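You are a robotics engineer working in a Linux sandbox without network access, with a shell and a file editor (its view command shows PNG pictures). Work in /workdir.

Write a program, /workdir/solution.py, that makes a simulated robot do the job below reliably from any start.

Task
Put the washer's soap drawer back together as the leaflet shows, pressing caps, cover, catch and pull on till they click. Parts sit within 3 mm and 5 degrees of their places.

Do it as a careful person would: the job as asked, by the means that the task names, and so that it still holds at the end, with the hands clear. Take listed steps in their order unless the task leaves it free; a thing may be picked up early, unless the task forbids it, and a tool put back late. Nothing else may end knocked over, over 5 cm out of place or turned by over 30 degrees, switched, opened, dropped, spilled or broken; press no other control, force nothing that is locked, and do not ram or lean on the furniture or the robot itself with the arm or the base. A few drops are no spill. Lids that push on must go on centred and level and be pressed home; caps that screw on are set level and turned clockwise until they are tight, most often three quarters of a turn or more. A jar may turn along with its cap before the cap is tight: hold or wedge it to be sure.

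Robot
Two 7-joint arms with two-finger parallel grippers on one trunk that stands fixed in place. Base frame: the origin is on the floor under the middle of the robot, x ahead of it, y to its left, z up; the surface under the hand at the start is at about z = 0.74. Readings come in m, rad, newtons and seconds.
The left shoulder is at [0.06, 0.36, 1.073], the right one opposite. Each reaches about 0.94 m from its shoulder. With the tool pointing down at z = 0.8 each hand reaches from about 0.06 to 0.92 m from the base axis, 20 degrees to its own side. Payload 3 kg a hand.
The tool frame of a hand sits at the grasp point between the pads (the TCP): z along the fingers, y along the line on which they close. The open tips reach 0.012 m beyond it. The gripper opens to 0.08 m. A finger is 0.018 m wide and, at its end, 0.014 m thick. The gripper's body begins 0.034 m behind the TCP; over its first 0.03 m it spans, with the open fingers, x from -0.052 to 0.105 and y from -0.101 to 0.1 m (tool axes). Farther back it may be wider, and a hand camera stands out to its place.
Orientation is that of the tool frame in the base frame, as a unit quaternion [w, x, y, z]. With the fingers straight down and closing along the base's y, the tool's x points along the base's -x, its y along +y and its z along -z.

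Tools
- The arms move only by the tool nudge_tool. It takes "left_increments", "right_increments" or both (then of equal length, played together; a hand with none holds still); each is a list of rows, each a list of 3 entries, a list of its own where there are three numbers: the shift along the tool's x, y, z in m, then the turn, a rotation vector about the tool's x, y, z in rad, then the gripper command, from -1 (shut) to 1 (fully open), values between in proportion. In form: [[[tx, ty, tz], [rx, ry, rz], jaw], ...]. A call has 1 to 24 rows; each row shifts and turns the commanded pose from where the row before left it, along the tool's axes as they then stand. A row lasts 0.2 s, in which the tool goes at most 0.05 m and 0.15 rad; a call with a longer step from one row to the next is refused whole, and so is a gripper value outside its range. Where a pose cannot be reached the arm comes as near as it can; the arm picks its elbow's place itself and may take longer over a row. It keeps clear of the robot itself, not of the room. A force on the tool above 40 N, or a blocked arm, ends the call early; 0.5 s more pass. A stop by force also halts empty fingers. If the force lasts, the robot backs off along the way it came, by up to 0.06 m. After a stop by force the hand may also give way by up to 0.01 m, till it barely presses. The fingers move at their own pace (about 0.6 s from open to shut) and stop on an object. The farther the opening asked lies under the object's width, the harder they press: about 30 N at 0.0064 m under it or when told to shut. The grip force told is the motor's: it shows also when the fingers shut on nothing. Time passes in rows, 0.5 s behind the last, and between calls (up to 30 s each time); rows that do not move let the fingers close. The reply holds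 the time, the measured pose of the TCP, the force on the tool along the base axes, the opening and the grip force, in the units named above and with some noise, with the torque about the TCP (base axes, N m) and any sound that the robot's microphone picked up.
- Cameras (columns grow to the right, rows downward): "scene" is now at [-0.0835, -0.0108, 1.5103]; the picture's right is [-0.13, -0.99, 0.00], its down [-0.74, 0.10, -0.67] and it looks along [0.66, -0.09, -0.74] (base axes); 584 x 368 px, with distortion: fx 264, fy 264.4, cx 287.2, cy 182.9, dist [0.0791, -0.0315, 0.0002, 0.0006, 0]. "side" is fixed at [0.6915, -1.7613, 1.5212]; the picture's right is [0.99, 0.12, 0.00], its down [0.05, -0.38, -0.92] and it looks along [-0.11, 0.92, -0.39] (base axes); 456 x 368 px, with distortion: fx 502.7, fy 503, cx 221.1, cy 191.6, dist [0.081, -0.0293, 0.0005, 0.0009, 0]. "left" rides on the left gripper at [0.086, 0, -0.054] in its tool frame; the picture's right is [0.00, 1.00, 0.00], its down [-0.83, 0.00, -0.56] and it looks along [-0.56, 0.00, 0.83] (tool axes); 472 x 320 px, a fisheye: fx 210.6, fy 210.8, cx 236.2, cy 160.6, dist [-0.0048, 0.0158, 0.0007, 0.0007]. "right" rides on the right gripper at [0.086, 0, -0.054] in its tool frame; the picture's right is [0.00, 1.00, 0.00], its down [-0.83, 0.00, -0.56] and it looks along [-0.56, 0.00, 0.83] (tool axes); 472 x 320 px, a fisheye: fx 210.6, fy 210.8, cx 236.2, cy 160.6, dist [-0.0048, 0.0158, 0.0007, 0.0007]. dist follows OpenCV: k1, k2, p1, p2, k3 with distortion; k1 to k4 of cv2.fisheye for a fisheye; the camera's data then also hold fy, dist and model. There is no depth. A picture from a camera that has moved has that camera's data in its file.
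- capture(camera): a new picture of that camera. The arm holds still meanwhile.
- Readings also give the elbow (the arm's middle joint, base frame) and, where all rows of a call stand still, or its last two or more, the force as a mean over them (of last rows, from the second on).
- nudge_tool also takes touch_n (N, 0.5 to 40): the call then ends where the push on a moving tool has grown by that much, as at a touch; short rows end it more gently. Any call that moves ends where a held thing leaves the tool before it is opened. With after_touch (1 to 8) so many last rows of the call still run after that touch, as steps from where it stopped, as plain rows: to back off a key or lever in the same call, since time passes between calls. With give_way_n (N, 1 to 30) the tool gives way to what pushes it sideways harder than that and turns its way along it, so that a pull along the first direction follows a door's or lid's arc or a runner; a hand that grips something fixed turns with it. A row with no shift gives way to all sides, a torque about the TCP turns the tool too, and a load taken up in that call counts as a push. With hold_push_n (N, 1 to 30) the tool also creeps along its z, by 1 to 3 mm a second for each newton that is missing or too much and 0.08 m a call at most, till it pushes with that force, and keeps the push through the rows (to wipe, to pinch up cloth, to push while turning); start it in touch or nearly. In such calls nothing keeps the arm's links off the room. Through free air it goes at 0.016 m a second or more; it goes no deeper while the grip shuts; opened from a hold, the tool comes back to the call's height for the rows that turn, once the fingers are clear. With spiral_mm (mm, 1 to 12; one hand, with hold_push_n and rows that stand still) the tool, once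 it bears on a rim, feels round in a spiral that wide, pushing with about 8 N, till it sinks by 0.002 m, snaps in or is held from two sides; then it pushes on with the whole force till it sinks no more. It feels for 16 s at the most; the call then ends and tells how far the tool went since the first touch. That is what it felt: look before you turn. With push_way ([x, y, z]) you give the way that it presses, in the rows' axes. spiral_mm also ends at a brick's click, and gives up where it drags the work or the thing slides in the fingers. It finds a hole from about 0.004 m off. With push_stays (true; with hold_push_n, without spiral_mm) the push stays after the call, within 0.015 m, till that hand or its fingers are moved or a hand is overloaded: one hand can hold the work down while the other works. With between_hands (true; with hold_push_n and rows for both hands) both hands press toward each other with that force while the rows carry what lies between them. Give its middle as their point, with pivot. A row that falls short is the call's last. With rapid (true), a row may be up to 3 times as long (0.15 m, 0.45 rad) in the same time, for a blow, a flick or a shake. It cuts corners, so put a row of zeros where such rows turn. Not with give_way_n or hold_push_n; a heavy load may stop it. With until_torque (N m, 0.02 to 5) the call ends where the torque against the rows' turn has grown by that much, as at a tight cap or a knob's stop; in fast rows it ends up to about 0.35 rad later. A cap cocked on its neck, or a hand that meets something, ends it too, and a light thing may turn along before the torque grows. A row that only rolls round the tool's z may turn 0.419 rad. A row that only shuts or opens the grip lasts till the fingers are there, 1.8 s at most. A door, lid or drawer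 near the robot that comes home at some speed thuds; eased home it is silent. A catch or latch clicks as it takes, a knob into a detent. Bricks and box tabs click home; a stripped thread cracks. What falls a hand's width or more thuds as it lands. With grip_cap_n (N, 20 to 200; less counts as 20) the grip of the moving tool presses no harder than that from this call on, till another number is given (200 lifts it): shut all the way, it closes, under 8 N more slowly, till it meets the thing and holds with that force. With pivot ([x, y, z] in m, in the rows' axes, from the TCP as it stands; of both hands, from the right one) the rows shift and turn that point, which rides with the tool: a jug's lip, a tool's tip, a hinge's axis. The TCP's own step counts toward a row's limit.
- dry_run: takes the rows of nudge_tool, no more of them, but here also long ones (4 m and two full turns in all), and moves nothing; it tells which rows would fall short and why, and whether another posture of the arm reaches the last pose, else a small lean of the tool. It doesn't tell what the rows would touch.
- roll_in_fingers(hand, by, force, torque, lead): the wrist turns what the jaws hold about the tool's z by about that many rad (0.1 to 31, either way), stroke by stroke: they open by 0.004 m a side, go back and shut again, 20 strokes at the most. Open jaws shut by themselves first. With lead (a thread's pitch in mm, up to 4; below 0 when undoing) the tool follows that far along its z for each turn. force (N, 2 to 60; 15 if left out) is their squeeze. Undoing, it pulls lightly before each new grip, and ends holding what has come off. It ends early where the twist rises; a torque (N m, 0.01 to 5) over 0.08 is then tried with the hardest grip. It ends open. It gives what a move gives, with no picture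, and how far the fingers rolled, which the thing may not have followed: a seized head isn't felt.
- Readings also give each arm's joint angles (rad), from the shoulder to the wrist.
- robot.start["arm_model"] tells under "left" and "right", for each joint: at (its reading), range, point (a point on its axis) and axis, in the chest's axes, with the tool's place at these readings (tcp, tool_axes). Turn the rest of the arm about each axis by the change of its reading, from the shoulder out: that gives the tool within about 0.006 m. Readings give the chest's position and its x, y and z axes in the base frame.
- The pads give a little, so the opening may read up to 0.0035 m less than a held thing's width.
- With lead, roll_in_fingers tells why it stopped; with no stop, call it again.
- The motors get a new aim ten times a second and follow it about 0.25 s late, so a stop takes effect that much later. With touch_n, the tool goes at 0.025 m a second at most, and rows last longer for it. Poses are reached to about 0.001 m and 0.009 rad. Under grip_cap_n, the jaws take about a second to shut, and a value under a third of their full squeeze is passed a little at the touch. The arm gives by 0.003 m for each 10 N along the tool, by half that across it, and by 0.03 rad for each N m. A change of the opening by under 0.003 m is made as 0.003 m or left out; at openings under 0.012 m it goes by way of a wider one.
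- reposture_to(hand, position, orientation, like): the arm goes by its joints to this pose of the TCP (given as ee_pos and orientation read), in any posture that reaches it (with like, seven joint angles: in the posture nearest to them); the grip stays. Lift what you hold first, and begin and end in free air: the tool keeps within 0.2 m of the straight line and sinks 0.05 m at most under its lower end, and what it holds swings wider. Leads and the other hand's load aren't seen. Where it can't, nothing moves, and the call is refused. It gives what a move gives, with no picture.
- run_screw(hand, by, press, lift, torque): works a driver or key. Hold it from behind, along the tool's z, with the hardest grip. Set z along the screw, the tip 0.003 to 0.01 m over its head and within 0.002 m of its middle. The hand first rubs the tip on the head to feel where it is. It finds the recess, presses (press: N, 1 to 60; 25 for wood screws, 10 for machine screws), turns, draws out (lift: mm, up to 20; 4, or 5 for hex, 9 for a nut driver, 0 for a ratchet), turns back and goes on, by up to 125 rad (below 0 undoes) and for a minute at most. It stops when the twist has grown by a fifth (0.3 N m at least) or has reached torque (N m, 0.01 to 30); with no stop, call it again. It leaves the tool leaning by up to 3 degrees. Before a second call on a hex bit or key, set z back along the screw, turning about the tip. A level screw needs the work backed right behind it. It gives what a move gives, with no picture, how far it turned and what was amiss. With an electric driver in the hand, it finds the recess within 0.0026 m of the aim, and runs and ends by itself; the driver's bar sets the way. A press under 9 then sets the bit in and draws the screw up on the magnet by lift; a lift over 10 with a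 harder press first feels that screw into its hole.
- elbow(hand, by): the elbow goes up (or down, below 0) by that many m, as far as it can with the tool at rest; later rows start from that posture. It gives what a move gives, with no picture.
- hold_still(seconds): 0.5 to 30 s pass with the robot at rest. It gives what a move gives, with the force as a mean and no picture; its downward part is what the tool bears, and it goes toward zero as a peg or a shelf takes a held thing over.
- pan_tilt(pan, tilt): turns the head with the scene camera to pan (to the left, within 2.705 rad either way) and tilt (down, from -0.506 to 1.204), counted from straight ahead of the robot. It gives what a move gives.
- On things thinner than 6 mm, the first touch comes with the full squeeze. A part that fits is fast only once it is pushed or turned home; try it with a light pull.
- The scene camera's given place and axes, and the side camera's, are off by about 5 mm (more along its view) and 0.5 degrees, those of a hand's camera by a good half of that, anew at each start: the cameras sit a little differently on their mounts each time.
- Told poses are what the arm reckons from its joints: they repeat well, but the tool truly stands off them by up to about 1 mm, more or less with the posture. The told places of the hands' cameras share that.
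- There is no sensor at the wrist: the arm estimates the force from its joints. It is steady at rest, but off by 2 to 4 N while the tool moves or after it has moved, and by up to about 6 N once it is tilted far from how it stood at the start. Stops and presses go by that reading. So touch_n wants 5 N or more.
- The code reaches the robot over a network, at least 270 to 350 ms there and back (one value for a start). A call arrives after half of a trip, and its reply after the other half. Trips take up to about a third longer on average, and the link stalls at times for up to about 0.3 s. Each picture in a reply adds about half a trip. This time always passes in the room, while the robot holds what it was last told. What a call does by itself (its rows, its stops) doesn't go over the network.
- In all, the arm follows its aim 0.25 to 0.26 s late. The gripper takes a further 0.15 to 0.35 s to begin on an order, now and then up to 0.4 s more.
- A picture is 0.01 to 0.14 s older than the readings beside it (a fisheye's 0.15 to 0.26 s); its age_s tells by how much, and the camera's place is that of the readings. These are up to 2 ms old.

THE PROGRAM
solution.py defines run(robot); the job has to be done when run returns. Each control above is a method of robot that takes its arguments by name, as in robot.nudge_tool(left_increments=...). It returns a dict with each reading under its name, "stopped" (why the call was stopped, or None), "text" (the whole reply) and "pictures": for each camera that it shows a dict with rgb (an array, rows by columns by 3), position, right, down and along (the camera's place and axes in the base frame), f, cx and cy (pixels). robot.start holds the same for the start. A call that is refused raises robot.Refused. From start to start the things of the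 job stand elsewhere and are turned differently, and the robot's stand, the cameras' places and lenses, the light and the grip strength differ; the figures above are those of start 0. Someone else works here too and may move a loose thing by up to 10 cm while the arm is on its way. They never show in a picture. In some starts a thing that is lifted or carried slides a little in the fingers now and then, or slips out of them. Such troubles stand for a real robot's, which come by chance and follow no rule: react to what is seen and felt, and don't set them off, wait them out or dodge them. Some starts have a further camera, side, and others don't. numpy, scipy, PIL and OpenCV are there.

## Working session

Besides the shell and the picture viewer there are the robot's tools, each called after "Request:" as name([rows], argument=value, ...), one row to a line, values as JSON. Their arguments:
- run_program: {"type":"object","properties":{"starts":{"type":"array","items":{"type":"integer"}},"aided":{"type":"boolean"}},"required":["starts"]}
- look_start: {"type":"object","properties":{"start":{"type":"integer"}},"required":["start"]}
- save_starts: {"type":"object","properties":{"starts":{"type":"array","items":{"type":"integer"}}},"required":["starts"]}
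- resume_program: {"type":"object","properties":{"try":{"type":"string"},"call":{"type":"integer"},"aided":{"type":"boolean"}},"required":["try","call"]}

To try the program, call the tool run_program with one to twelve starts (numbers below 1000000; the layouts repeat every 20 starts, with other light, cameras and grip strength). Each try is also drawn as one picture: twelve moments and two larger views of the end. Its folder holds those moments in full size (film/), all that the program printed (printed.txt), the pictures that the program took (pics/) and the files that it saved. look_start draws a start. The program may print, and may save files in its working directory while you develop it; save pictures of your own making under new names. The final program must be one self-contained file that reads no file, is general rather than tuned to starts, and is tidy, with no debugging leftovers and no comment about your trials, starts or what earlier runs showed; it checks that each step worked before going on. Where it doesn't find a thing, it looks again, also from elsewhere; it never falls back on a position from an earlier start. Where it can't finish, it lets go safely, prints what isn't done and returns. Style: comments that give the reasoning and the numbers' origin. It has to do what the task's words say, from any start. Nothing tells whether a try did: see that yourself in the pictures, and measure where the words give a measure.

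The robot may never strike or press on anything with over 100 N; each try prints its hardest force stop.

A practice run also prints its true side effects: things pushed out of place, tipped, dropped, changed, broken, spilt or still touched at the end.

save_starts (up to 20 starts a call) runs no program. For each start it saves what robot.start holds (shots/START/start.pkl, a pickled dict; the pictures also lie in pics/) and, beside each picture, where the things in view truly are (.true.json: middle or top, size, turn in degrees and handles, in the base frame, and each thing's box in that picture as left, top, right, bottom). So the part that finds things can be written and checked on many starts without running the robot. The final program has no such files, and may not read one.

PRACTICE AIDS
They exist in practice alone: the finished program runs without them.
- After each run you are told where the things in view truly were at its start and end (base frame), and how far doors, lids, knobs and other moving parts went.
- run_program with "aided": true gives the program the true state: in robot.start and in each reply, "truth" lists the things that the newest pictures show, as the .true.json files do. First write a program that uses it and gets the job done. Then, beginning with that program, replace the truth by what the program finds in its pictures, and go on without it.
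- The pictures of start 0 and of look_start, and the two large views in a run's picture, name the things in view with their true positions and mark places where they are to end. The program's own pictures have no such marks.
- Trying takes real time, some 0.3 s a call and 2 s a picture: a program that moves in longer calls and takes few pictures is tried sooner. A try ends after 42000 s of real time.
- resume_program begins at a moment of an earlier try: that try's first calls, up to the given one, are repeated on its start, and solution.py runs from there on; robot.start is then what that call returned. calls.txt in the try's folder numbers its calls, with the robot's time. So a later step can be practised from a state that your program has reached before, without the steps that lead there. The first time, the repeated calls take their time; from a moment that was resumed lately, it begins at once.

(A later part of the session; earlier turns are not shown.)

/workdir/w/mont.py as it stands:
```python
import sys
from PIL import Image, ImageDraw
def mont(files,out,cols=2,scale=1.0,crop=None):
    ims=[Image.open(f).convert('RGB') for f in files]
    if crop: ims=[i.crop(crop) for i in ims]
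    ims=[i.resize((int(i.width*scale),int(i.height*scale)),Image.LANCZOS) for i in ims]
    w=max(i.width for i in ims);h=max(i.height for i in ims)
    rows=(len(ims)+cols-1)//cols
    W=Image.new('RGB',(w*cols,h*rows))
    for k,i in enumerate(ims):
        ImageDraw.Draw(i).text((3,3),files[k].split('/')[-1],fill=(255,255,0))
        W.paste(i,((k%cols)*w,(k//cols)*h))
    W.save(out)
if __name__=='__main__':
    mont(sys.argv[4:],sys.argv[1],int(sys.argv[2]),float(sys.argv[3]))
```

View /workdir/w/m.png

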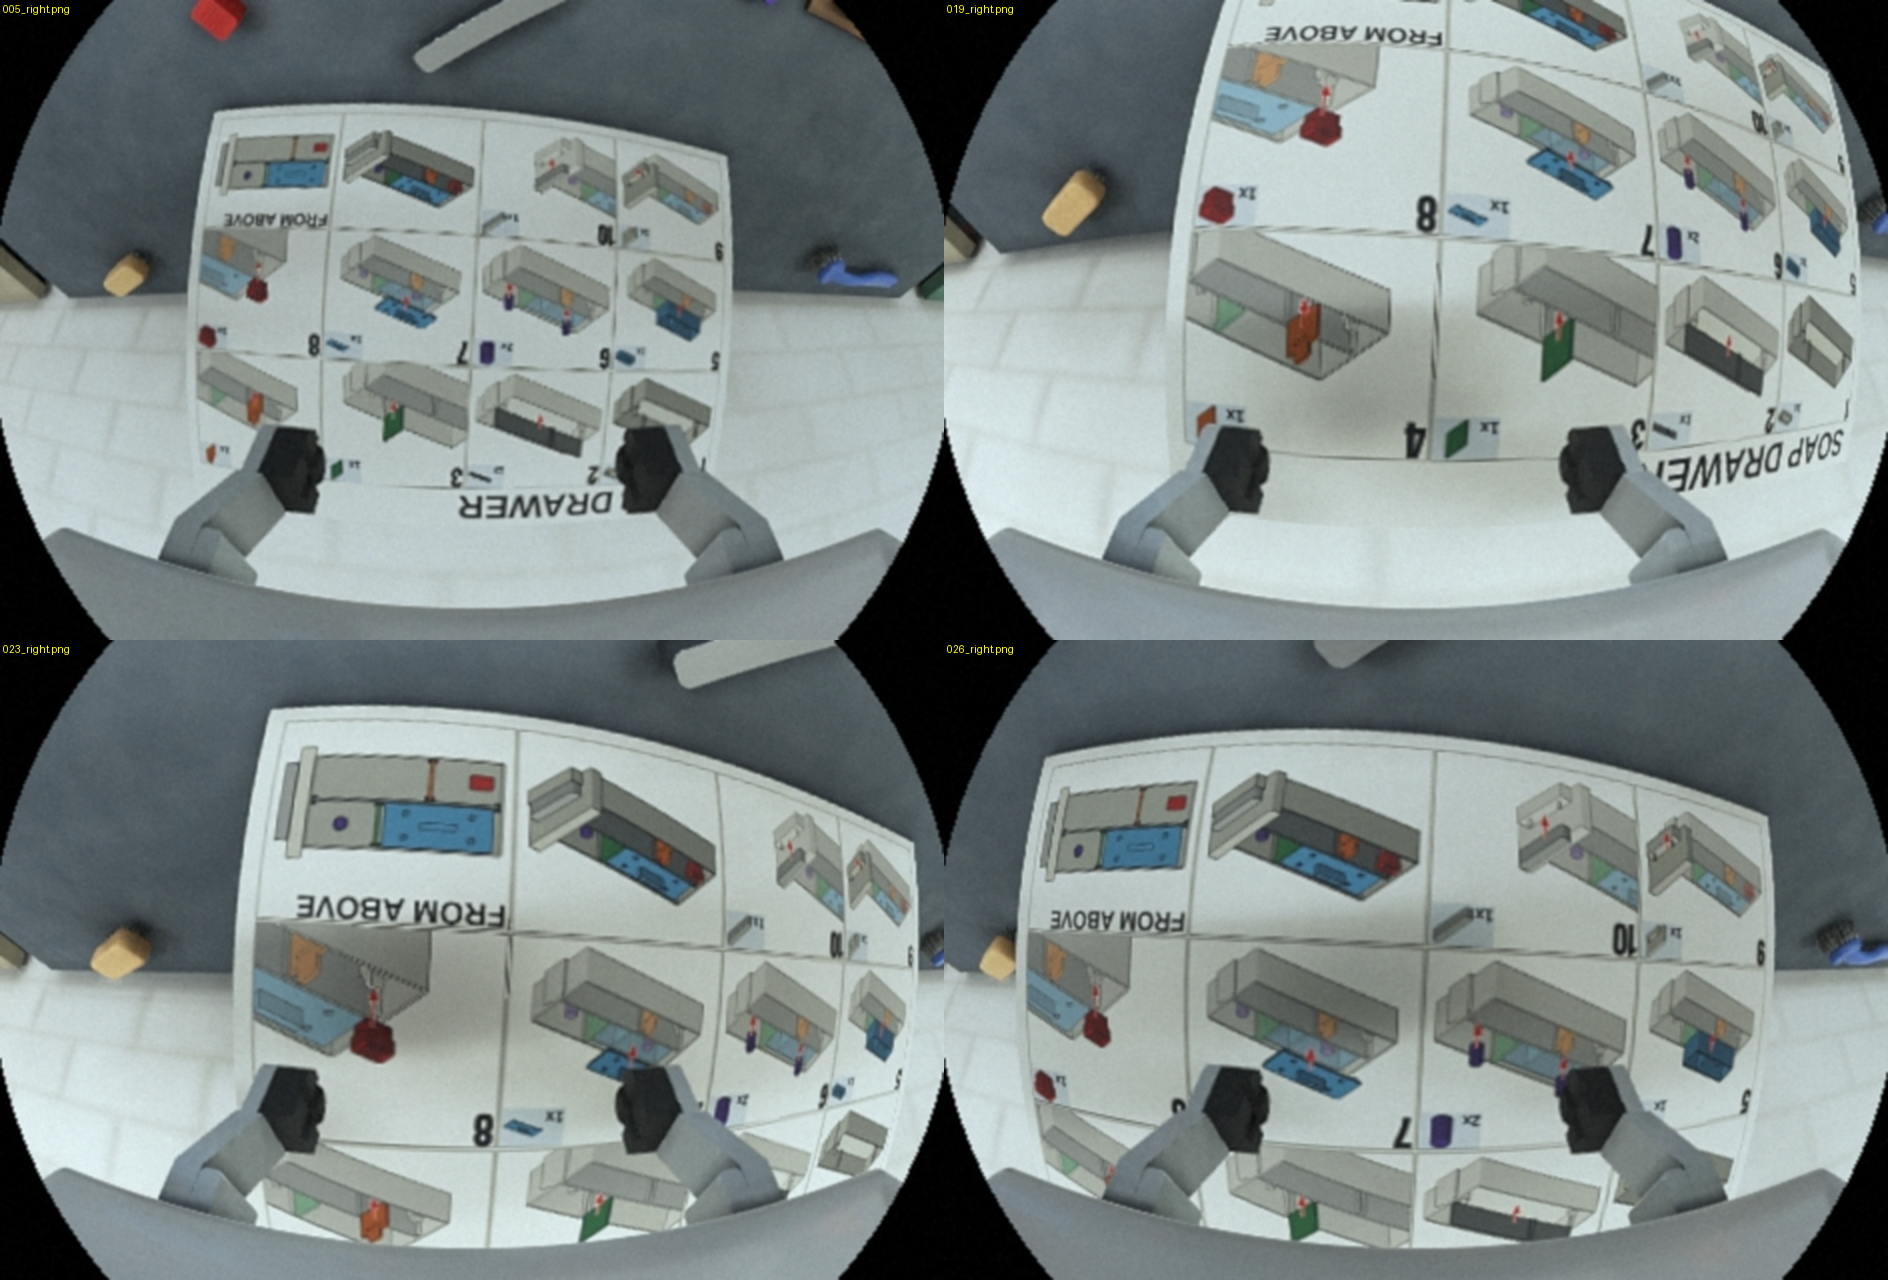

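```bash
cd /workdir; cat > w/cam.py <<'EOF'
import numpy as np, cv2, json
from PIL import Image
def load(png):
    c=json.load(open(png.replace('.png','.json')))
    c={k:(np.array(v) if isinstance(v,list) else v) for k,v in c.items()}
    c['rgb']=np.array(Image.open(png).convert('RGB'))
    return c
def camR(c):
    R=np.array([c['right'],c['down'],c['along']],float).T
    u,_,vt=np.linalg.svd(R); return u@vt
def project(c,P):
    X=(np.asarray(P,float)-c['position'])@camR(c)
    x,y,z=X[...,0],X[...,1],X[...,2]
    k=c['dist']
    if c['model']=='fisheye':
        r=np.hypot(x,y)+1e-12; t=np.arctan2(r,z); t2=t*t
        td=t*(1+t2*(k[0]+t2*(k[1]+t2*(k[2]+t2*k[3]))))
        return np.stack([c['cx']+c['f']*td*x/r,c['cy']+c['fy']*td*y/r],-1)
    x=x/z;y=y/z;r2=x*x+y*y
    g=1+r2*(k[0]+r2*(k[1]+r2*k[4]))
    return np.stack([c['cx']+c['f']*(x*g+2*k[2]*x*y+k[3]*(r2+2*x*x)),c['cy']+c['fy']*(y*g+k[2]*(r2+2*y*y)+2*k[3]*x*y)],-1)
def rays(c,uv):
    uv=np.asarray(uv,float); k=c['dist']
    x=(uv[...,0]-c['cx'])/c['f'];y=(uv[...,1]-c['cy'])/c['fy']
    if c['model']=='fisheye':
        td=np.hypot(x,y)+1e-12;t=td.copy()
        for _ in range(10):
            t2=t*t; t=td/(1+t2*(k[0]+t2*(k[1]+t2*(k[2]+t2*k[3]))))
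        d=np.stack([np.sin(t)*x/td,np.sin(t)*y/td,np.cos(t)],-1)
    else:
        p=cv2.undistortPoints(np.stack([x,y],-1).reshape(-1,1,2),np.eye(3),np.array(k,float)).reshape(x.shape+(2,))
        d=np.concatenate([p,np.ones(x.shape+(1,))],-1); d/=np.linalg.norm(d,axis=-1,keepdims=True)
    return d@camR(c).T
def plane_view(c,o,ex,ey,w,h,res):
    u,v=np.meshgrid(np.arange(w)-w/2+.5,np.arange(h)-h/2+.5)
    P=np.asarray(o)+u[...,None]*res*np.asarray(ex)+v[...,None]*res*np.asarray(ey)
    uv=project(c,P).astype(np.float32)
    return cv2.remap(c['rgb'],uv[...,0],uv[...,1],cv2.INTER_CUBIC)
def virt(c,target,up,fov_m,size=600):
    """pinhole view toward target; fov_m metres wide at the target"""
    d=np.asarray(target)-c['position'];d/=np.linalg.norm(d)
    ex=np.cross(d,up);ex/=np.linalg.norm(ex);ey=np.cross(d,ex)
    return plane_view(c,target,ex,ey,size,size,fov_m/size)
EOF
python3 -c "
import pickle,numpy as np,cv2
for s in range(20):
    d=pickle.load(open(f'shots/{s}/start.pkl','rb'))
    o=[]
    for c in ('left','right'):
        p=d['pictures'][c]
        g=cv2.cvtColor(p['rgb'],cv2.COLOR_RGB2GRAY).astype(float)
        gx=np.hypot(cv2.Sobel(g,-1,1,0),cv2.Sobel(g,-1,0,1))
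        n=np.median(np.abs(cv2.Laplacian(g,-1))[60:200,100:380])
        o.append((c,p['rgb'].shape[:2],p['f'],p['model'],round(np.percentile(gx[:200,80:400],99.8)),n,round(g[40:200,100:380].mean())))
    print(s,o,d['left_ee_pos'],d['right_ee_pos'])
"

```

```text
0 [('left', (320, 472), 210.6, 'fisheye', 379, np.float64(5.0), 132), ('right', (320, 472), 210.6, 'fisheye', 467, np.float64(2.0), 98)] [0.4067, 0.0558, 1.0506] [0.5124, -0.4447, 1.0056]
1 [('left', (320, 472), 210.6, 'fisheye', 567, np.float64(3.0), 160), ('right', (320, 472), 210.6, 'fisheye', 332, np.float64(3.0), 113)] [0.565, 0.1211, 1.0589] [0.5628, -0.3758, 1.0018]
2 [('left', (320, 472), 210.6, 'fisheye', 367, np.float64(3.0), 107), ('right', (320, 472), 210.6, 'fisheye', 474, np.float64(6.0), 122)] [0.5062, 0.1326, 1.0238] [0.4598, -0.3379, 1.0371]
3 [('left', (320, 472), 210.6, 'fisheye', 521, np.float64(2.0), 155), ('right', (320, 472), 210.6, 'fisheye', 437, np.float64(3.0), 130)] [0.632, 0.1041, 1.0543] [0.4558, -0.3019, 1.0324]
4 [('left', (320, 472), 210.6, 'fisheye', 276, np.float64(5.0), 120), ('right', (320, 472), 210.6, 'fisheye', 371, np.float64(2.0), 120)] [0.5423, 0.2587, 0.996] [0.5257, -0.1923, 1.0322]
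5 [('left', (320, 472), 210.6, 'fisheye', 445, np.float64(2.0), 96), ('right', (320, 472), 210.6, 'fisheye', 539, np.float64(2.0), 116)] [0.6002, 0.226, 1.0579] [0.5292, -0.1856, 0.9873]
6 [('left', (320, 472), 210.6, 'fisheye', 439, np.float64(3.0), 126), ('right', (320, 472), 210.6, 'fisheye', 523, np.float64(5.0), 130)] [0.5424, 0.2535, 1.0051] [0.6074, -0.2619, 1.0769]
7 [('left', (320, 472), 210.6, 'fisheye', 492, np.float64(6.0), 105), ('right', (320, 472), 210.6, 'fisheye', 409, np.float64(3.0), 102)] [0.6701, 0.2007, 1.0352] [0.4708, -0.2344, 1.0766]
8 [('left', (320, 472), 210.6, 'fisheye', 577, np.float64(3.0), 128), ('right', (320, 472), 210.6, 'fisheye', 477, np.float64(2.0), 127)] [0.6002, 0.164, 1.0668] [0.5178, -0.3752, 1.022]
9 [('left', (320, 472), 210.6, 'fisheye', 214, np.float64(3.0), 103), ('right', (320, 472), 210.6, 'fisheye', 581, np.float64(3.0), 113)] [0.4157, 0.5825, 1.0043] [0.5326, -0.4013, 1.0108]
10 [('left', (320, 472), 210.6, 'fisheye', 517, np.float64(3.0), 116), ('right', (320, 472), 210.6, 'fisheye', 388, np.float64(3.0), 97)] [0.4462, 0.2555, 1.0725] [0.5913, -0.262, 1.0564]
11 [('left', (320, 472), 210.6, 'fisheye', 510, np.float64(2.0), 117), ('right', (320, 472), 210.6, 'fisheye', 352, np.float64(5.0), 105)] [0.5647, 0.1773, 1.055] [0.6174, -0.3244, 1.0219]
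12 [('left', (320, 472), 210.6, 'fisheye', 391, np.float64(4.0), 92), ('right', (320, 472), 210.6, 'fisheye', 605, np.float64(3.0), 106)] [0.49, 0.1595, 1.0929] [0.5061, -0.2387, 1.0163]
13 [('left', (320, 472), 210.6, 'fisheye', 439, np.float64(2.0), 132), ('right', (320, 472), 210.6, 'fisheye', 510, np.float64(4.0), 123)] [0.5099, 0.1677, 1.0419] [0.5343, -0.3309, 1.0327]
14 [('left', (320, 472), 210.6, 'fisheye', 529, np.float64(3.0), 107), ('right', (320, 472), 210.6, 'fisheye', 497, np.float64(2.0), 110)] [0.5684, 0.1337, 1.0408] [0.445, -0.3638, 1.0724]
15 [('left', (320, 472), 210.6, 'fisheye', 375, np.float64(5.0), 108), ('right', (320, 472), 210.6, 'fisheye', 373, np.float64(2.0), 120)] [0.6807, 0.144, 1.0565] [0.4954, -0.2734, 1.0916]
16 [('left', (320, 472), 210.6, 'fisheye', 449, np.float64(4.0), 136), ('right', (320, 472), 210.6, 'fisheye', 491, np.float64(2.0), 132)] [0.478, 0.0806, 1.0512] [0.5582, -0.4185, 1.0745]
17 [('left', (320, 472), 210.6, 'fisheye', 462, np.float64(2.0), 101), ('right', (320, 472), 210.6, 'fisheye', 475, np.float64(3.0), 108)] [0.5222, 0.2458, 1.0442] [0.5026, -0.2972, 1.0138]
18 [('left', (320, 472), 210.6, 'fisheye', 432, np.float64(3.0), 103), ('right', (320, 472), 210.6, 'fisheye', 660, np.float64(3.0), 128)] [0.5455, 0.3074, 1.068] [0.6184, -0.1833, 1.0643]
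19 [('left', (320, 472), 210.6, 'fisheye', 311, np.float64(2.0), 89), ('right', (320, 472), 210.6, 'fisheye', 429, np.float64(2.0), 112)] [0.4917, 0.2211, 1.0222] [0.6259, -0.2556, 0.9942]
```

```bash
cd /workdir; python3 w/mont.py w/m.png 4 1 shots/{0,1,2,3,4,5,6,7,8,9,10,11,12,13,14,15,16,17,18,19}/pics/000_right.png
```

```text
(no output)
```

View /workdir/w/m.png

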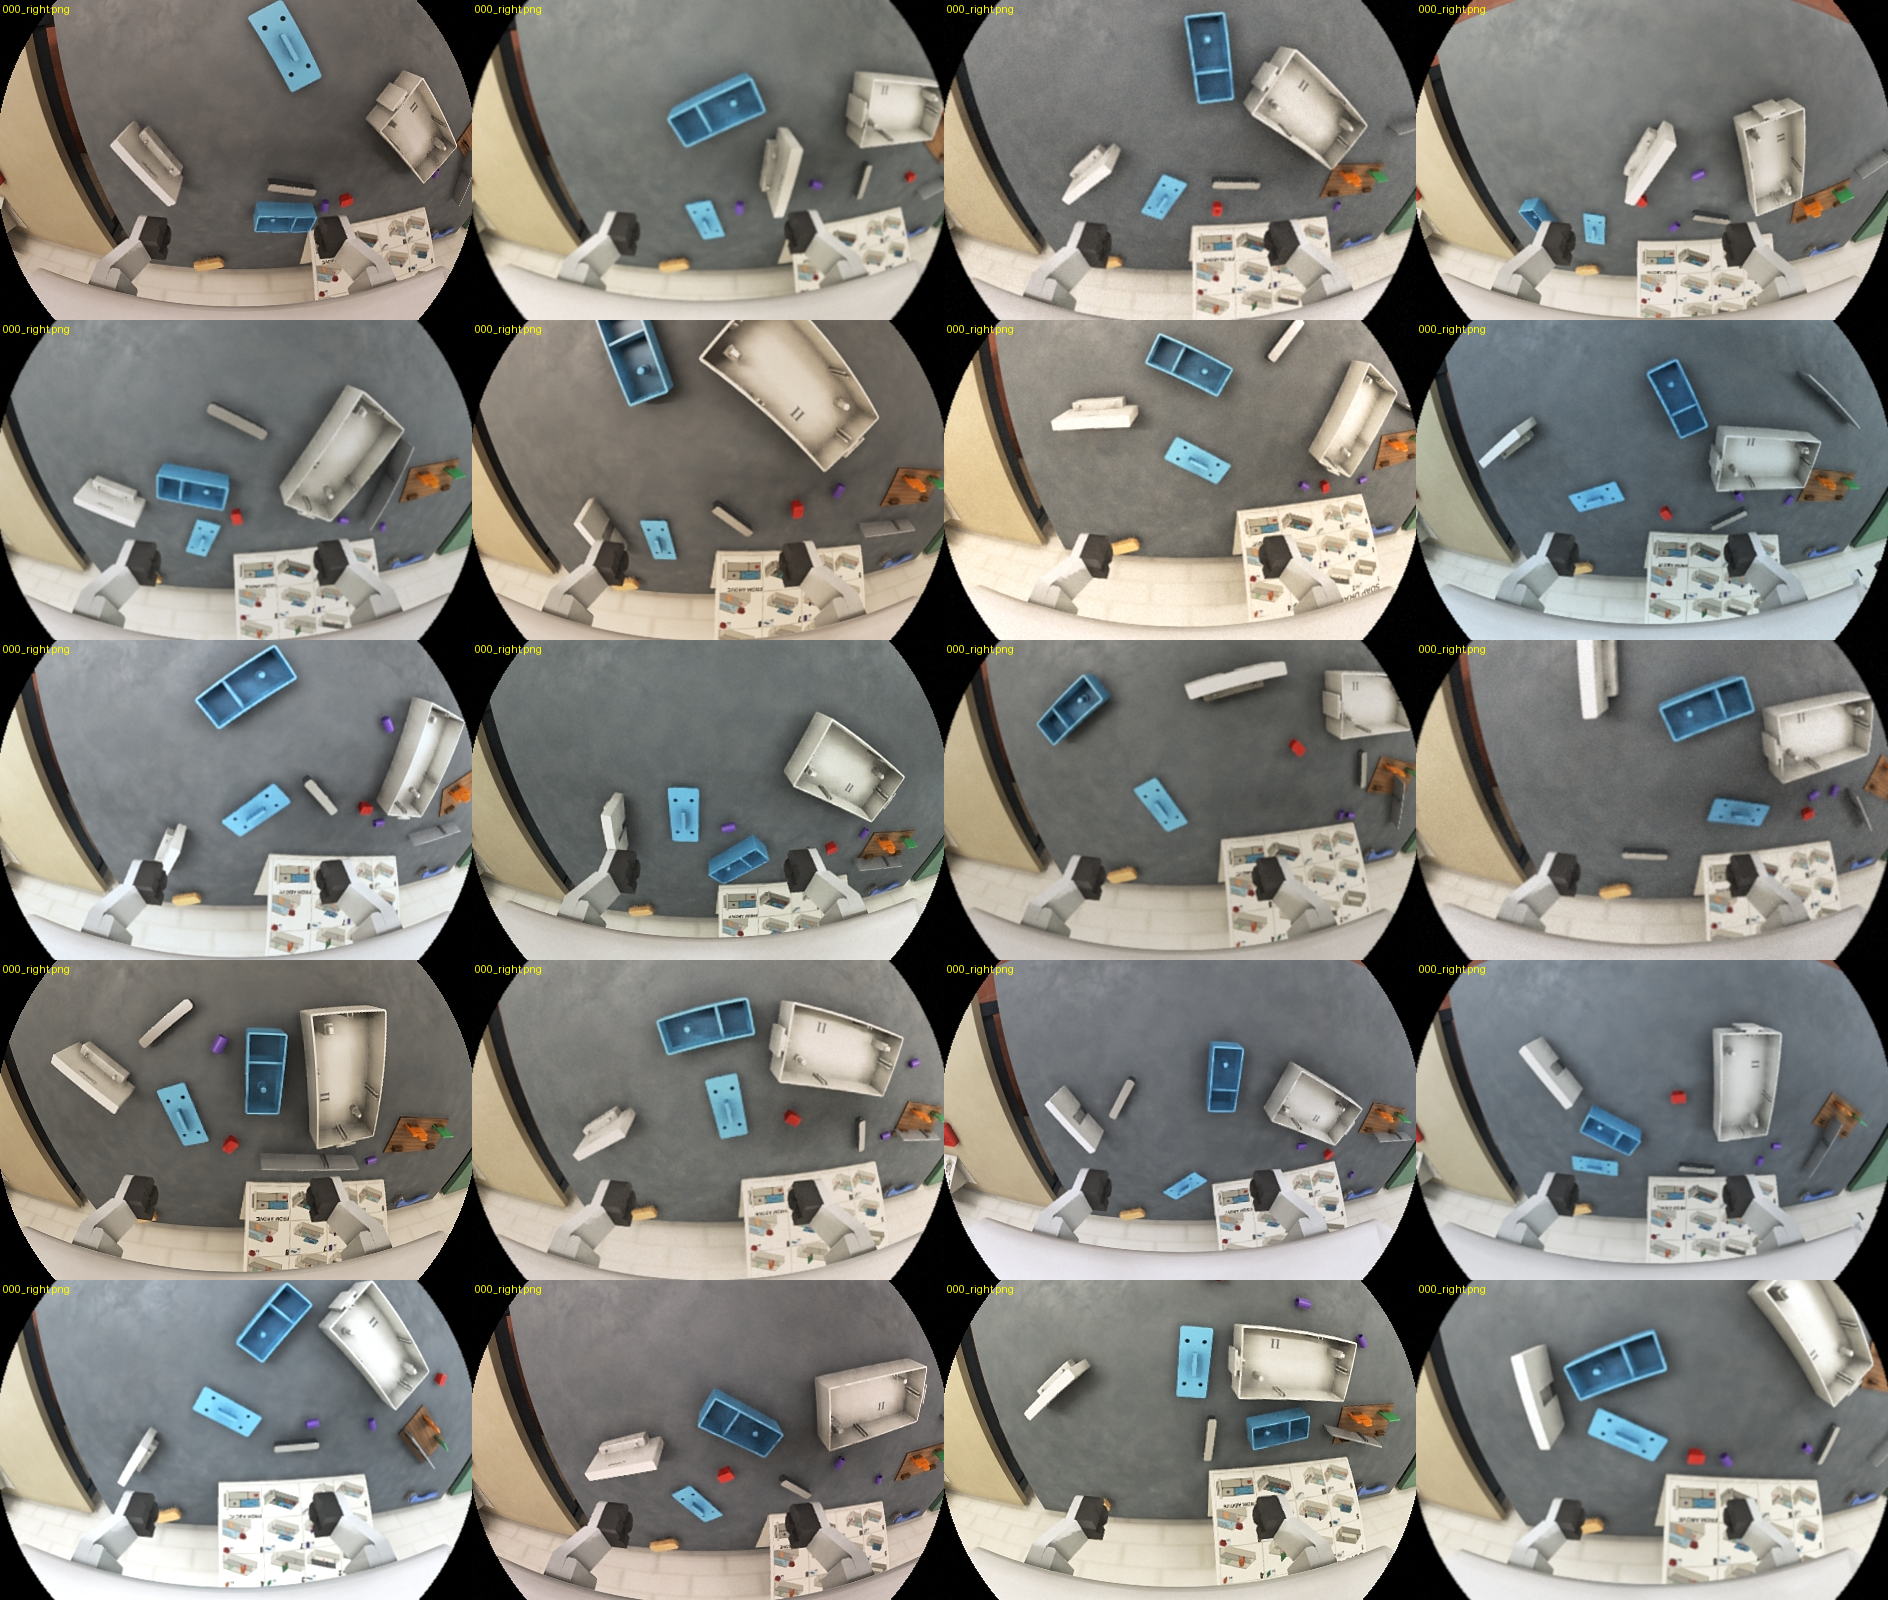

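```bash
cd /workdir; python3 -c "
import pickle,numpy as np
from scipy.spatial.transform import Rotation as Rot
np.set_printoptions(precision=4,suppress=True,linewidth=200)
for s in range(0,20,2):
    d=pickle.load(open(f'shots/{s}/start.pkl','rb'))
    for c in ('right',):
        p=d['pictures'][c]; q=d[c+'_orientation']; R=Rot.from_quat([q[1],q[2],q[3],q[0]]).as_matrix()
        print(s,c,R.T@(p['position']-d[c+'_ee_pos']),R.T@p['right'],R.T@p['along'],p['cx'],p['cy'],p['dist'], d['chest position'])
"
cat > w/base0.py <<'EOF'
import numpy as np, pickle, time
from scipy.spatial.transform import Rotation as Rot
np.set_printoptions(precision=4,suppress=True,linewidth=200)
def quat2R(q): return Rot.from_quat([q[1],q[2],q[3],q[0]]).as_matrix()
def R2quat(R):
    q=Rot.from_matrix(R).as_quat(); return [float(q[3]),float(q[0]),float(q[1]),float(q[2])]
DOWN=np.diag([-1.,1,-1])
def Rz(a): return Rot.from_rotvec([0,0,a]).as_matrix()
def Ry(a): return Rot.from_rotvec([0,a,0]).as_matrix()
def Rx(a): return Rot.from_rotvec([a,0,0]).as_matrix()
def logR(R): return Rot.from_matrix(R).as_rotvec()
def expR(v): return Rot.from_rotvec(v).as_matrix()
CAMP=np.array([0.086,0,-0.054])
class Bot:
    def __init__(s,robot):
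        s.r=robot; s.st=robot.start; s.jaw={'left':1,'right':1}; s.log=[]
    def pose(s,h): return np.array(s.st[h+'_ee_pos']),quat2R(s.st[h+'_orientation'])
    def nudge(s,h,rows,**kw):
        s.st=s.r.nudge_tool(**{h+'_increments':rows},**kw); return s.st
    def rows(s,h,p,R,step=0.045):
        p0,R0=s.pose(h)
        rv=logR(R0.T@R); d=np.array(p)-p0
        n=int(max(1,np.ceil(np.linalg.norm(d)/step),np.ceil(np.linalg.norm(rv)/0.14)))
        rows=[];Rc=R0
        for i in range(n):
            rows.append([[float(x) for x in Rc.T@d/n],[float(x) for x in rv/n],s.jaw[h]])
            Rc=Rc@expR(rv/n)
        return rows
    def goto(s,h,p,R,tol=0.003,**kw):
        for it in range(3):
            p0,R0=s.pose(h)
            if np.linalg.norm(p-p0)<tol and np.linalg.norm(logR(R0.T@R))<0.03: return True
            s.nudge(h,s.rows(h,p,R)[:24],**kw)
            if s.st['stopped']: print('STOP',s.st['stopped']); return False
        p0,R0=s.pose(h)
        ok=np.linalg.norm(p-p0)<tol*2
        if not ok: print('short',p0-p,s.st['text'][-300:])
        return ok
    def cap(s,c,tag=''):
        r=s.r.capture(camera=c); r['tag']=tag
        s.log.append(r)
        return r
    def save(s): pickle.dump(s.log,open('log.pkl','wb'))
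def view_pose(target,az,el,dist):
    """camera looks along azimuth az, down by el, at target"""
    look=np.array([np.cos(el)*np.cos(az),np.cos(el)*np.sin(az),-np.sin(el)])
    R=Rz(az)@Ry(el-np.radians(56))@DOWN
    return np.array(target)-look*dist-R@CAMP,R
EOF
cat w/base0.py - > solution.py <<'EOF'
def run(robot):
    b=Bot(robot)
    b.goto('left',np.array([0.4,0.45,1.05]),DOWN)
    h='right'
    r=robot.dry_run(right_increments=[[[0,0,0.1],[0,0,0],1],[[0,0,0],[0,0,3],1],[[-0.6,0,0],[0,0,0],1]])
    print({k:v for k,v in r.items() if k!='truth'})
    r=robot.dry_run(right_increments=[[[0,0,0.1],[0,0,0],1],[[0,0,0],[0,0,-3],1]])
    print(r['text'])
    r=robot.dry_run(right_increments=[[[0,0,0.1],[0,0,0],1]])
    print(r['text'])
    b.goto(h,np.array([0.6,-0.2,0.9]),DOWN)
    def show(t): print(t,b.st['time'],b.st[h+'_ee_pos'],b.st[h+'_orientation'],b.st[h+'_ft_force'],b.st[h+'_moment'])
    show('at')
    b.st=robot.hold_still(seconds=1); show('hold')
    b.nudge(h,[[[0,0,0],[0,0,0],1]]); show('zero')
    for i in range(4):
        b.nudge(h,[[[0.0003,0,0],[0,0,0],1]]); show('x+.3')
    for i in range(3):
        b.nudge(h,[[[-0.0005,0,0],[0,0,0],1]]); show('x-.5')
    for i in range(3):
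        b.nudge(h,[[[0,0.0005,0],[0,0,0],1]]); show('y+.5')
    b.nudge(h,[[[0,0.02,0],[0,0,0],1]]); show('y+20')
    b.nudge(h,[[[0,-0.02,0],[0,0,0],1]]); show('y-20')
    b.nudge(h,[[[0,0.02,0],[0,0,0],1]]+[[[0,0,0],[0,0,0],1]]*3); show('y+20 rest')
    b.nudge(h,[[[0,-0.02,0],[0,0,0],1]]+[[[0,0,0],[0,0,0],1]]*3); show('y-20 rest')
    b.nudge(h,[[[0,0,0.002],[0,0,0],1]]*10); show('z+20')
    b.nudge(h,[[[0,0,-0.002],[0,0,0],1]]*10); show('z-20')
    print(b.st['text'])
    L=[t for t in robot.start['truth'] if t['name']=='leaflet']
    print(L)
    b.goto(h,*view_pose([0.85,-0.1,0.87],0,np.radians(30),0.25))
    r=b.cap(h); print([t for t in r['truth'] if t['name']=='leaflet'])
    b.save()
EOF
```

```text
0 right [ 0.0873  0.0003 -0.0542] [ 0.0028  1.     -0.0004] [-0.5624  0.0019  0.8269] 236.2 160.6 [-0.0048  0.0158  0.0007  0.0007] [0.0001, 0.0, 1.0728]
2 right [ 0.0849  0.0001 -0.0541] [ 0.0002  1.     -0.0012] [-0.5623  0.0011  0.8269] 236.2 160.6 [-0.0048  0.0158  0.0007  0.0007] [0.0001, 0.0001, 1.0731]
4 right [ 0.0866  0.0014 -0.054 ] [-0.0011  1.     -0.0021] [-0.562   0.0012  0.8271] 236.2 160.6 [-0.0048  0.0158  0.0007  0.0007] [0.0, -0.0, 1.0729]
6 right [ 0.0865 -0.0012 -0.0542] [0.0001 1.     0.0001] [-0.5637 -0.      0.826 ] 236.2 160.6 [-0.0048  0.0158  0.0007  0.0007] [-0.0, 0.0, 1.073]
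8 right [ 0.0852  0.0004 -0.054 ] [-0.0002  1.     -0.0004] [-0.5618  0.0002  0.8273] 236.2 160.6 [-0.0048  0.0158  0.0007  0.0007] [-0.0001, 0.0001, 1.073]
10 right [ 0.0866 -0.0015 -0.0543] [-0.0008  1.      0.0014] [-0.5626 -0.0016  0.8268] 236.2 160.6 [-0.0048  0.0158  0.0007  0.0007] [0.0002, 0.0001, 1.073]
12 right [ 0.0859  0.0016 -0.0542] [0.0007 1.     0.0008] [-0.5626 -0.0003  0.8267] 236.2 160.6 [-0.0048  0.0158  0.0007  0.0007] [0.0, -0.0001, 1.0731]
14 right [ 0.0853  0.0008 -0.0542] [-0.0008  1.      0.0003] [-0.5629 -0.0007  0.8265] 236.2 160.6 [-0.0048  0.0158  0.0007  0.0007] [0.0001, 0.0002, 1.0728]
16 right [ 0.0848  0.0005 -0.0541] [-0.0029  1.      0.0005] [-0.5619 -0.0019  0.8272] 236.2 160.6 [-0.0048  0.0158  0.0007  0.0007] [-0.0, -0.0001, 1.073]
18 right [ 0.0846 -0.0005 -0.054 ] [-0.0009  1.     -0.0002] [-0.5626 -0.0003  0.8268] 236.2 160.6 [-0.0048  0.0158  0.0007  0.0007] [-0.0001, -0.0, 1.0731]
```

Request:
run_program(starts=[12], aided=true)

```text
start 12: the program ran to its end; ended at 31 s after 25 calls; force stops 0; side effects: none; picture: runs/004_start12/film.png
truly, at the start (base frame, m): white dispenser body middle [0.549, -0.052, 0.766], turned 13.0 degrees; long grey divider middle [0.741, -0.071, 0.763], turned 86.0 degrees; short green divider middle [0.657, 0.313, 0.772], turned -1.0 degrees; orange liquid gate middle [0.654, 0.193, 0.776], turned -1.0 degrees; light blue softener insert middle [0.54, -0.194, 0.761], turned 180.0 degrees; white front panel middle [0.521, -0.479, 0.775], turned 136.0 degrees; purple siphon cap middle [0.762, 0.106, 0.749], turned -76.0 degrees; purple siphon cap middle [0.498, -0.262, 0.749], turned -29.0 degrees; light blue softener cover middle [0.633, -0.335, 0.753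], turned -165.0 degrees; red release catch middle [0.695, -0.249, 0.751], turned 143.0 degrees; silver drawer pull middle [0.46, -0.345, 0.75], turned 35.0 degrees; wooden drying rack middle [0.69, 0.252, 0.751], turned -91.0 degrees
truly, at the end (base frame, m): white dispenser body middle [0.549, -0.052, 0.766], turned 13.0 degrees; long grey divider middle [0.741, -0.071, 0.763], turned 86.0 degrees; short green divider middle [0.657, 0.313, 0.772], turned -1.0 degrees; orange liquid gate middle [0.654, 0.193, 0.776], turned -1.0 degrees; light blue softener insert middle [0.54, -0.194, 0.761], turned 180.0 degrees; white front panel middle [0.521, -0.479, 0.775], turned 136.0 degrees; purple siphon cap middle [0.762, 0.106, 0.749], turned -76.0 degrees; purple siphon cap middle [0.498, -0.262, 0.749], turned -29.0 degrees; light blue softener cover middle [0.633, -0.335, 0.753], turned -165.0 degrees; red release catch middle [0.695, -0.249, 0.751], turned 143.0 degrees; silver drawer pull middle [0.46, -0.345, 0.75], turned 35.0 degrees; leaflet middle [0.937, -0.01, 0.873], turned -94.0 degrees; wooden drying rack middle [0.69, 0.252, 0.751], turned -91.0 degrees
0, -0.7] [0.01, 0.24, -0.13]
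x+.3 8.4 [0.6001, -0.1996, 0.9005] [0.0, 0.0, 1.0, 0.0] [1.4, -0.1, -0.6] [0.02, 0.25, -0.12]
x+.3 9.4 [0.5992, -0.1995, 0.9005] [0.0, 0.0, 1.0, 0.0] [1.8, 0.0, -0.3] [0.14, 0.27, -0.04]
x+.3 10.5 [0.5992, -0.1995, 0.9005] [0.0, 0.0, 1.0, 0.0] [1.8, 0.0, -0.2] [0.15, 0.25, -0.04]
x+.3 11.5 [0.5992, -0.1995, 0.9005] [0.0, 0.0, 1.0, 0.0] [1.8, -0.1, -0.3] [0.15, 0.26, -0.03]
x-.5 12.6 [0.5992, -0.1995, 0.9005] [0.0, 0.0, 1.0, 0.0] [1.7, 0.0, -0.2] [0.14, 0.25, -0.04]
x-.5 13.6 [0.5992, -0.1995, 0.9005] [0.0, 0.0, 1.0, 0.0] [1.7, 0.0, -0.3] [0.14, 0.25, -0.05]
x-.5 14.6 [0.6003, -0.1998, 0.9005] [0.0, 0.0, 1.0, 0.0] [1.4, -0.1, -0.2] [-0.02, 0.32, 0.0]
y+.5 15.6 [0.6003, -0.1997, 0.9005] [0.0, 0.0, 1.0, 0.0] [1.4, -0.1, -0.2] [-0.04, 0.34, 0.0]
y+.5 16.6 [0.6002, -0.1988, 0.9006] [0.0, 0.0, 1.0, 0.0] [1.3, -0.9, -0.2] [0.03, 0.23, -0.08]
y+.5 17.7 [0.6003, -0.1989, 0.9005] [0.0, 0.0, 1.0, 0.0] [1.3, -0.8, -0.1] [0.03, 0.22, -0.07]
y+20 18.7 [0.6005, -0.1781, 0.9003] [0.0, 0.0, 1.0, -0.001] [0.2, -1.0, -0.1] [0.24, -0.09, 0.08]
y-20 19.8 [0.6006, -0.1982, 0.9001] [0.0, 0.0, 1.0, 0.001] [-0.1, 0.4, 0.6] [0.15, 0.0, -0.15]
y+20 rest 21.4 [0.6002, -0.1784, 0.9001] [0.0, 0.0, 1.0, 0.0] [1.0, -0.8, -0.1] [0.06, 0.12, -0.1]
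y-20 rest 23.1 [0.6002, -0.1982, 0.9003] [0.0, 0.0, 1.0, 0.0] [2.9, 0.0, -0.3] [0.02, 0.33, -0.05]
z+20 25.9 [0.6003, -0.1982, 0.8801] [0.0, 0.0, 1.0, 0.0] [0.9, -0.5, 0.2] [0.19, 0.33, -0.08]
z-20 28.8 [0.6001, -0.1982, 0.8997] [0.0, 0.0, 1.0, 0.0] [-0.1, -0.8, -1.7] [0.01, 0.22, -0.13]
time: 28.8
left_ee_pos: [0.3994, 0.45, 1.0498]
left_orientation: [0.0, 0.0, 1.0, 0.0]
left_ft_force: [1.8, 0.9, -0.3]
left_moment: [-0.13, 0.15, -0.03]
left_opening: 0.0799
left_grasp_force: 0.1
left_joint angles: [0.012, -0.618, -0.262, 2.698, -0.173, 1.052, -0.115]
left_elbow: [-0.0579, 0.383, 1.377]
right_ee_pos: [0.6001, -0.1982, 0.8997]
right_orientation: [0.0, 0.0, 1.0, 0.0]
right_ft_force: [-0.1, -0.8, -1.7]
right_moment: [0.01, 0.22, -0.13]
right_opening: 0.0799
right_grasp_force: 0.0
right_joint angles: [0.19, 0.291, 0.101, 2.168, -0.045, 0.684, 0.323]
right_elbow: [0.2249, -0.3198, 1.3518]
right joints allow a turn about the tool's z of: [1.92, -4.538]
chest position: [0.0, -0.0001, 1.0731]
chest axes: [[1.0, 0.0, 0.0], [0.0, 1.0, 0.0], [0.0, 0.0, 1.0]]
head pan, tilt: [-0.206, 0.859]
[]
[{'name': 'leaflet', 'centre': [0.937, -0.01, 0.873], 'size': [0.42, 0.193, 0.265], 'yaw': -94.0, 'tilt': 0, 'foot_top_z': [0.74, 1.005]}]
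```

```bash
cd /workdir; cut -c1-900 runs/004_start12/printed.txt
```

```text
{'stopped': None, 'text': 'right hand would fall short: row 2, 3 (row 2: joint 2, 7 at its end (1 is at the shoulder); short by 0.001 m and 0.314 rad; no clear posture reaches the last pose from here)', 'right hand would fall short': 'row 2, 3 (row 2: joint 2, 7 at its end (1 is at the shoulder); short by 0.001 m and 0.314 rad; no clear posture reaches the last pose from here)', 'pictures': {}}
every row is in reach
every row is in reach
at 4.6 [0.6003, -0.1993, 0.9007] [-0.002, 0.0, 1.0, -0.001] [1.3, 0.0, -0.7] [0.08, 0.22, -0.15]
hold 6.4 [0.6001, -0.1997, 0.9005] [0.0, 0.0, 1.0, 0.0] [1.3, -0.1, -0.6] [0.03, 0.24, -0.13]
zero 7.4 [0.6001, -0.1996, 0.9005] [0.0, 0.0, 1.0, 0.0] [1.3, 0.0, -0.7] [0.01, 0.24, -0.13]
x+.3 8.4 [0.6001, -0.1996, 0.9005] [0.0, 0.0, 1.0, 0.0] [1.4, -0.1, -0.6] [0.02, 0.25, -0.12]
x+.3 9.4 [0.5992, -0.1995, 0.9005] [0.0, 0.0, 1.0, 0.0] [1.8, 0.0, -0.3] [0.14, 0.27, -0.04]
x+.3 10.5 [0.5992, -0.1995, 0.9005] [0.0, 0.0, 1.0, 0.0] [1.8, 0.0, -0.2] [0.15, 0.25, -0.04]
x+.3 11.5 [0.5992, -0.1995, 0.9005] [0.0, 0.0, 1.0, 0.0] [1.8, -0.1, -0.3] [0.15, 0.26, -0.03]
x-.5 12.6 [0.5992, -0.1995, 0.9005] [0.0, 0.0, 1.0, 0.0] [1.7, 0.0, -0.2] [0.14, 0.25, -0.04]
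x-.5 13.6 [0.5992, -0.1995, 0.9005] [0.0, 0.0, 1.0, 0.0] [1.7, 0.0, -0.3] [0.14, 0.25, -0.05]
x-.5 14.6 [0.6003, -0.1998, 0.9005] [0.0, 0.0, 1.0, 0.0] [1.4, -0.1, -0.2] [-0.02, 0.32, 0.0]
y+.5 15.6 [0.6003, -0.1997, 0.9005] [0.0, 0.0, 1.0, 0.0] [1.4, -0.1, -0.2] [-0.04, 0.34, 0.0]
y+.5 16.6 [0.6002, -0.1988, 0.9006] [0.0, 0.0, 1.0, 0.0] [1.3, -0.9, -0.2] [0.03, 0.23, -0.08]
y+.5 17.7 [0.6003, -0.1989, 0.9005] [0.0, 0.0, 1.0, 0.0] [1.3, -0.8, -0.1] [0.03, 0.22, -0.07]
y+20 18.7 [0.6005, -0.1781, 0.9003] [0.0, 0.0, 1.0, -0.001] [0.2, -1.0, -0.1] [0.24, -0.09, 0.08]
y-20 19.8 [0.6006, -0.1982, 0.9001] [0.0, 0.0, 1.0, 0.001] [-0.1, 0.4, 0.6] [0.15, 0.0, -0.15]
y+20 rest 21.4 [0.6002, -0.1784, 0.9001] [0.0, 0.0, 1.0, 0.0] [1.0, -0.8, -0.1] [0.06, 0.12, -0.1]
y-20 rest 23.1 [0.6002, -0.1982, 0.9003] [0.0, 0.0, 1.0, 0.0] [2.9, 0.0, -0.3] [0.02, 0.33, -0.05]
z+20 25.9 [0.6003, -0.1982, 0.8801] [0.0, 0.0, 1.0, 0.0] [0.9, -0.5, 0.2] [0.19, 0.33, -0.08]
z-20 28.8 [0.6001, -0.1982, 0.8997] [0.0, 0.0, 1.0, 0.0] [-0.1, -0.8, -1.7] [0.01, 0.22, -0.13]
time: 28.8
left_ee_pos: [0.3994, 0.45, 1.0498]
left_orientation: [0.0, 0.0, 1.0, 0.0]
left_ft_force: [1.8, 0.9, -0.3]
left_moment: [-0.13, 0.15, -0.03]
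left_opening: 0.0799
left_grasp_force: 0.1
left_joint angles: [0.012, -0.618, -0.262, 2.698, -0.173, 1.052, -0.115]
left_elbow: [-0.0579, 0.383, 1.377]
right_ee_pos: [0.6001, -0.1982, 0.8997]
right_orientation: [0.0, 0.0, 1.0, 0.0]
right_ft_force: [-0.1, -0.8, -1.7]
right_moment: [0.01, 0.22, -0.13]
right_opening: 0.0799
right_grasp_force: 0.0
right_joint angles: [0.19, 0.291, 0.101, 2.168, -0.045, 0.684, 0.323]
right_elbow: [0.2249, -0.3198, 1.3518]
right joints allow a turn about the tool's z of: [1.92, -4.538]
chest position: [0.0, -0.0001, 1.0731]
chest axes: [[1.0, 0.0, 0.0], [0.0, 1.0, 0.0], [0.0, 0.0, 1.0]]
head pan, tilt: [-0.206, 0.859]
[]
[{'name': 'leaflet', 'centre': [0.937, -0.01, 0.873], 'size': [0.42, 0.193, 0.265], 'yaw': -94.0, 'tilt': 0, 'foot_top_z': [0.74, 1.005]}]
```

```bash
cd /workdir; cat w/base0.py - > solution.py <<'EOF'
def truth(b,name):
    for r in [b.r.start]+b.log:
        for t in r.get('truth',[]):
            if t['name']==name: return t
def reach(b,h,p,R):
    r=b.r.dry_run(**{h+'_increments':b.rows(h,p,R,0.2)[:24]})
    return 'every row' in r['text']
def hop(b,h,p,R,zs=0.93):
    p0,R0=b.pose(h)
    if np.linalg.norm(logR(R0.T@R))>0.5 or np.linalg.norm(p-p0)>0.1:
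        if p0[2]<zs: b.goto(h,np.r_[p0[:2],zs],R0,tol=0.01)
        q=np.r_[p[:2],max(zs,p[2])]
        if reach(b,h,q,R): b.goto(h,q,R,tol=0.01)
        else:
            try: b.st=b.r.reposture_to(hand=h,position=[float(x) for x in q],orientation=R2quat(R))
            except b.r.Refused as e:
                print('refused',e); return False
    return b.goto(h,p,R)
def run(robot):
    b=Bot(robot)
    D=np.radians
    if abs(robot.start['left_ee_pos'][0]-0.6002)<0.001:   # start 8
        b.goto('left',np.array([0.45,0.45,1.05]),DOWN)
        b.goto('right',*view_pose([0.85,-0.1,0.87],0,D(30),0.27)); b.cap('right','whole')
        L=truth(b,'leaflet'); az=D(L['yaw']+90)
        f=Rz(az)@[1,0,0]; l=Rz(az)@[0,1,0]; up=f*np.sin(D(26.8))+np.array([0,0,np.cos(D(26.8))])
        c=np.array(L['centre'])-f*0.03
        for h,cols in (('right',(-0.15,-0.05)),('left',(0.15,0.05))):
            for y in cols:
                for v in (0.07,-0.015,-0.1):
                    b.goto(h,*view_pose(c+l*y+up*v,az,D(26.8),0.13),tol=0.005); b.cap(h,f'leaf {y} {v}')
            p,R=b.pose(h)
            b.goto(h,np.array([p[0]-0.1,p[1],1.0]),R,tol=0.01)
            b.goto(h,np.array([0.45,0.45 if h=='left' else -0.5,1.05]),DOWN,tol=0.01)
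        h='left'
        for name,views in (('wooden drying rack',[(0,85,0.2),(-60,45,0.17),(60,45,0.17),(0,45,0.17),(-120,50,0.17)]),
                           ('orange liquid gate',[(31,30,0.11),(-14,35,0.11),(-59,40,0.11),(-120,40,0.11)]),
                           ('short green divider',[(31,30,0.11),(-14,35,0.11),(76,35,0.11)])):
            t=truth(b,name)
            for az,el,d in views:
                if hop(b,h,*view_pose(t['centre'],D(az),D(el),d)): b.cap(h,f'{name} {az} {el}')
    else:
        b.goto('left',np.array([0.35,0.55,1.05]),DOWN)
        h='right'
        B=truth(b,'white dispenser body'); c=np.array(B['centre']); ax=Rz(D(B['yaw']))@[1,0,0]
        for off,az,el,d in [(0,13,88,0.2),(0.07,13,88,0.15),(-0.07,13,88,0.15),(0.08,13,50,0.14),(-0.11,13,45,0.14),(0,58,55,0.2),(0,103,55,0.17),(0.08,103,50,0.14),(-0.07,103,50,0.14),(-0.07,160,55,0.14),(0.11,170,50,0.14),(0,-32,55,0.2),(0,-77,55,0.17),(0.08,-77,50,0.14),(-0.07,-77,50,0.14)]:
            if hop(b,h,*view_pose(c+ax*off+[0,0,0.01],D(az),D(el),d)): b.cap(h,f'body {off} {az} {el}')
        for name,views in (('light blue softener insert',[(0,88,0.15),(0,50,0.14),(90,50,0.13),(135,50,0.14)]),
                           ('light blue softener cover',[(15,88,0.14),(15,40,0.12),(105,35,0.11),(-75,35,0.11)]),
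                           ('red release catch',[(-37,88,0.125),(-37,30,0.09),(53,30,0.09),(8,40,0.09),(143,40,0.1)]),
                           ('silver drawer pull',[(35,88,0.125),(35,30,0.11),(125,35,0.11),(170,35,0.11)]),
                           ('white front panel',[(-44,88,0.16),(-44,35,0.13),(136,35,0.13),(46,45,0.15),(136,70,0.15),(-44,65,0.15)]),
                           ('long grey divider',[(-4,88,0.16),(-4,50,0.16),(50,50,0.18)])):
            t=truth(b,name)
            for az,el,d in views:
                if hop(b,h,*view_pose(t['centre'],D(az),D(el),d)): b.cap(h,f'{name} {az} {el}')
        for az,el,d in [(0,88,0.125),(61,35,0.09),(-119,40,0.1),(-29,35,0.09)]:
            if hop(b,h,*view_pose([0.498,-0.262,0.749],D(az),D(el),d)): b.cap(h,f'cap {az} {el}')
    b.save()
EOF
```

```text
(no output)
```

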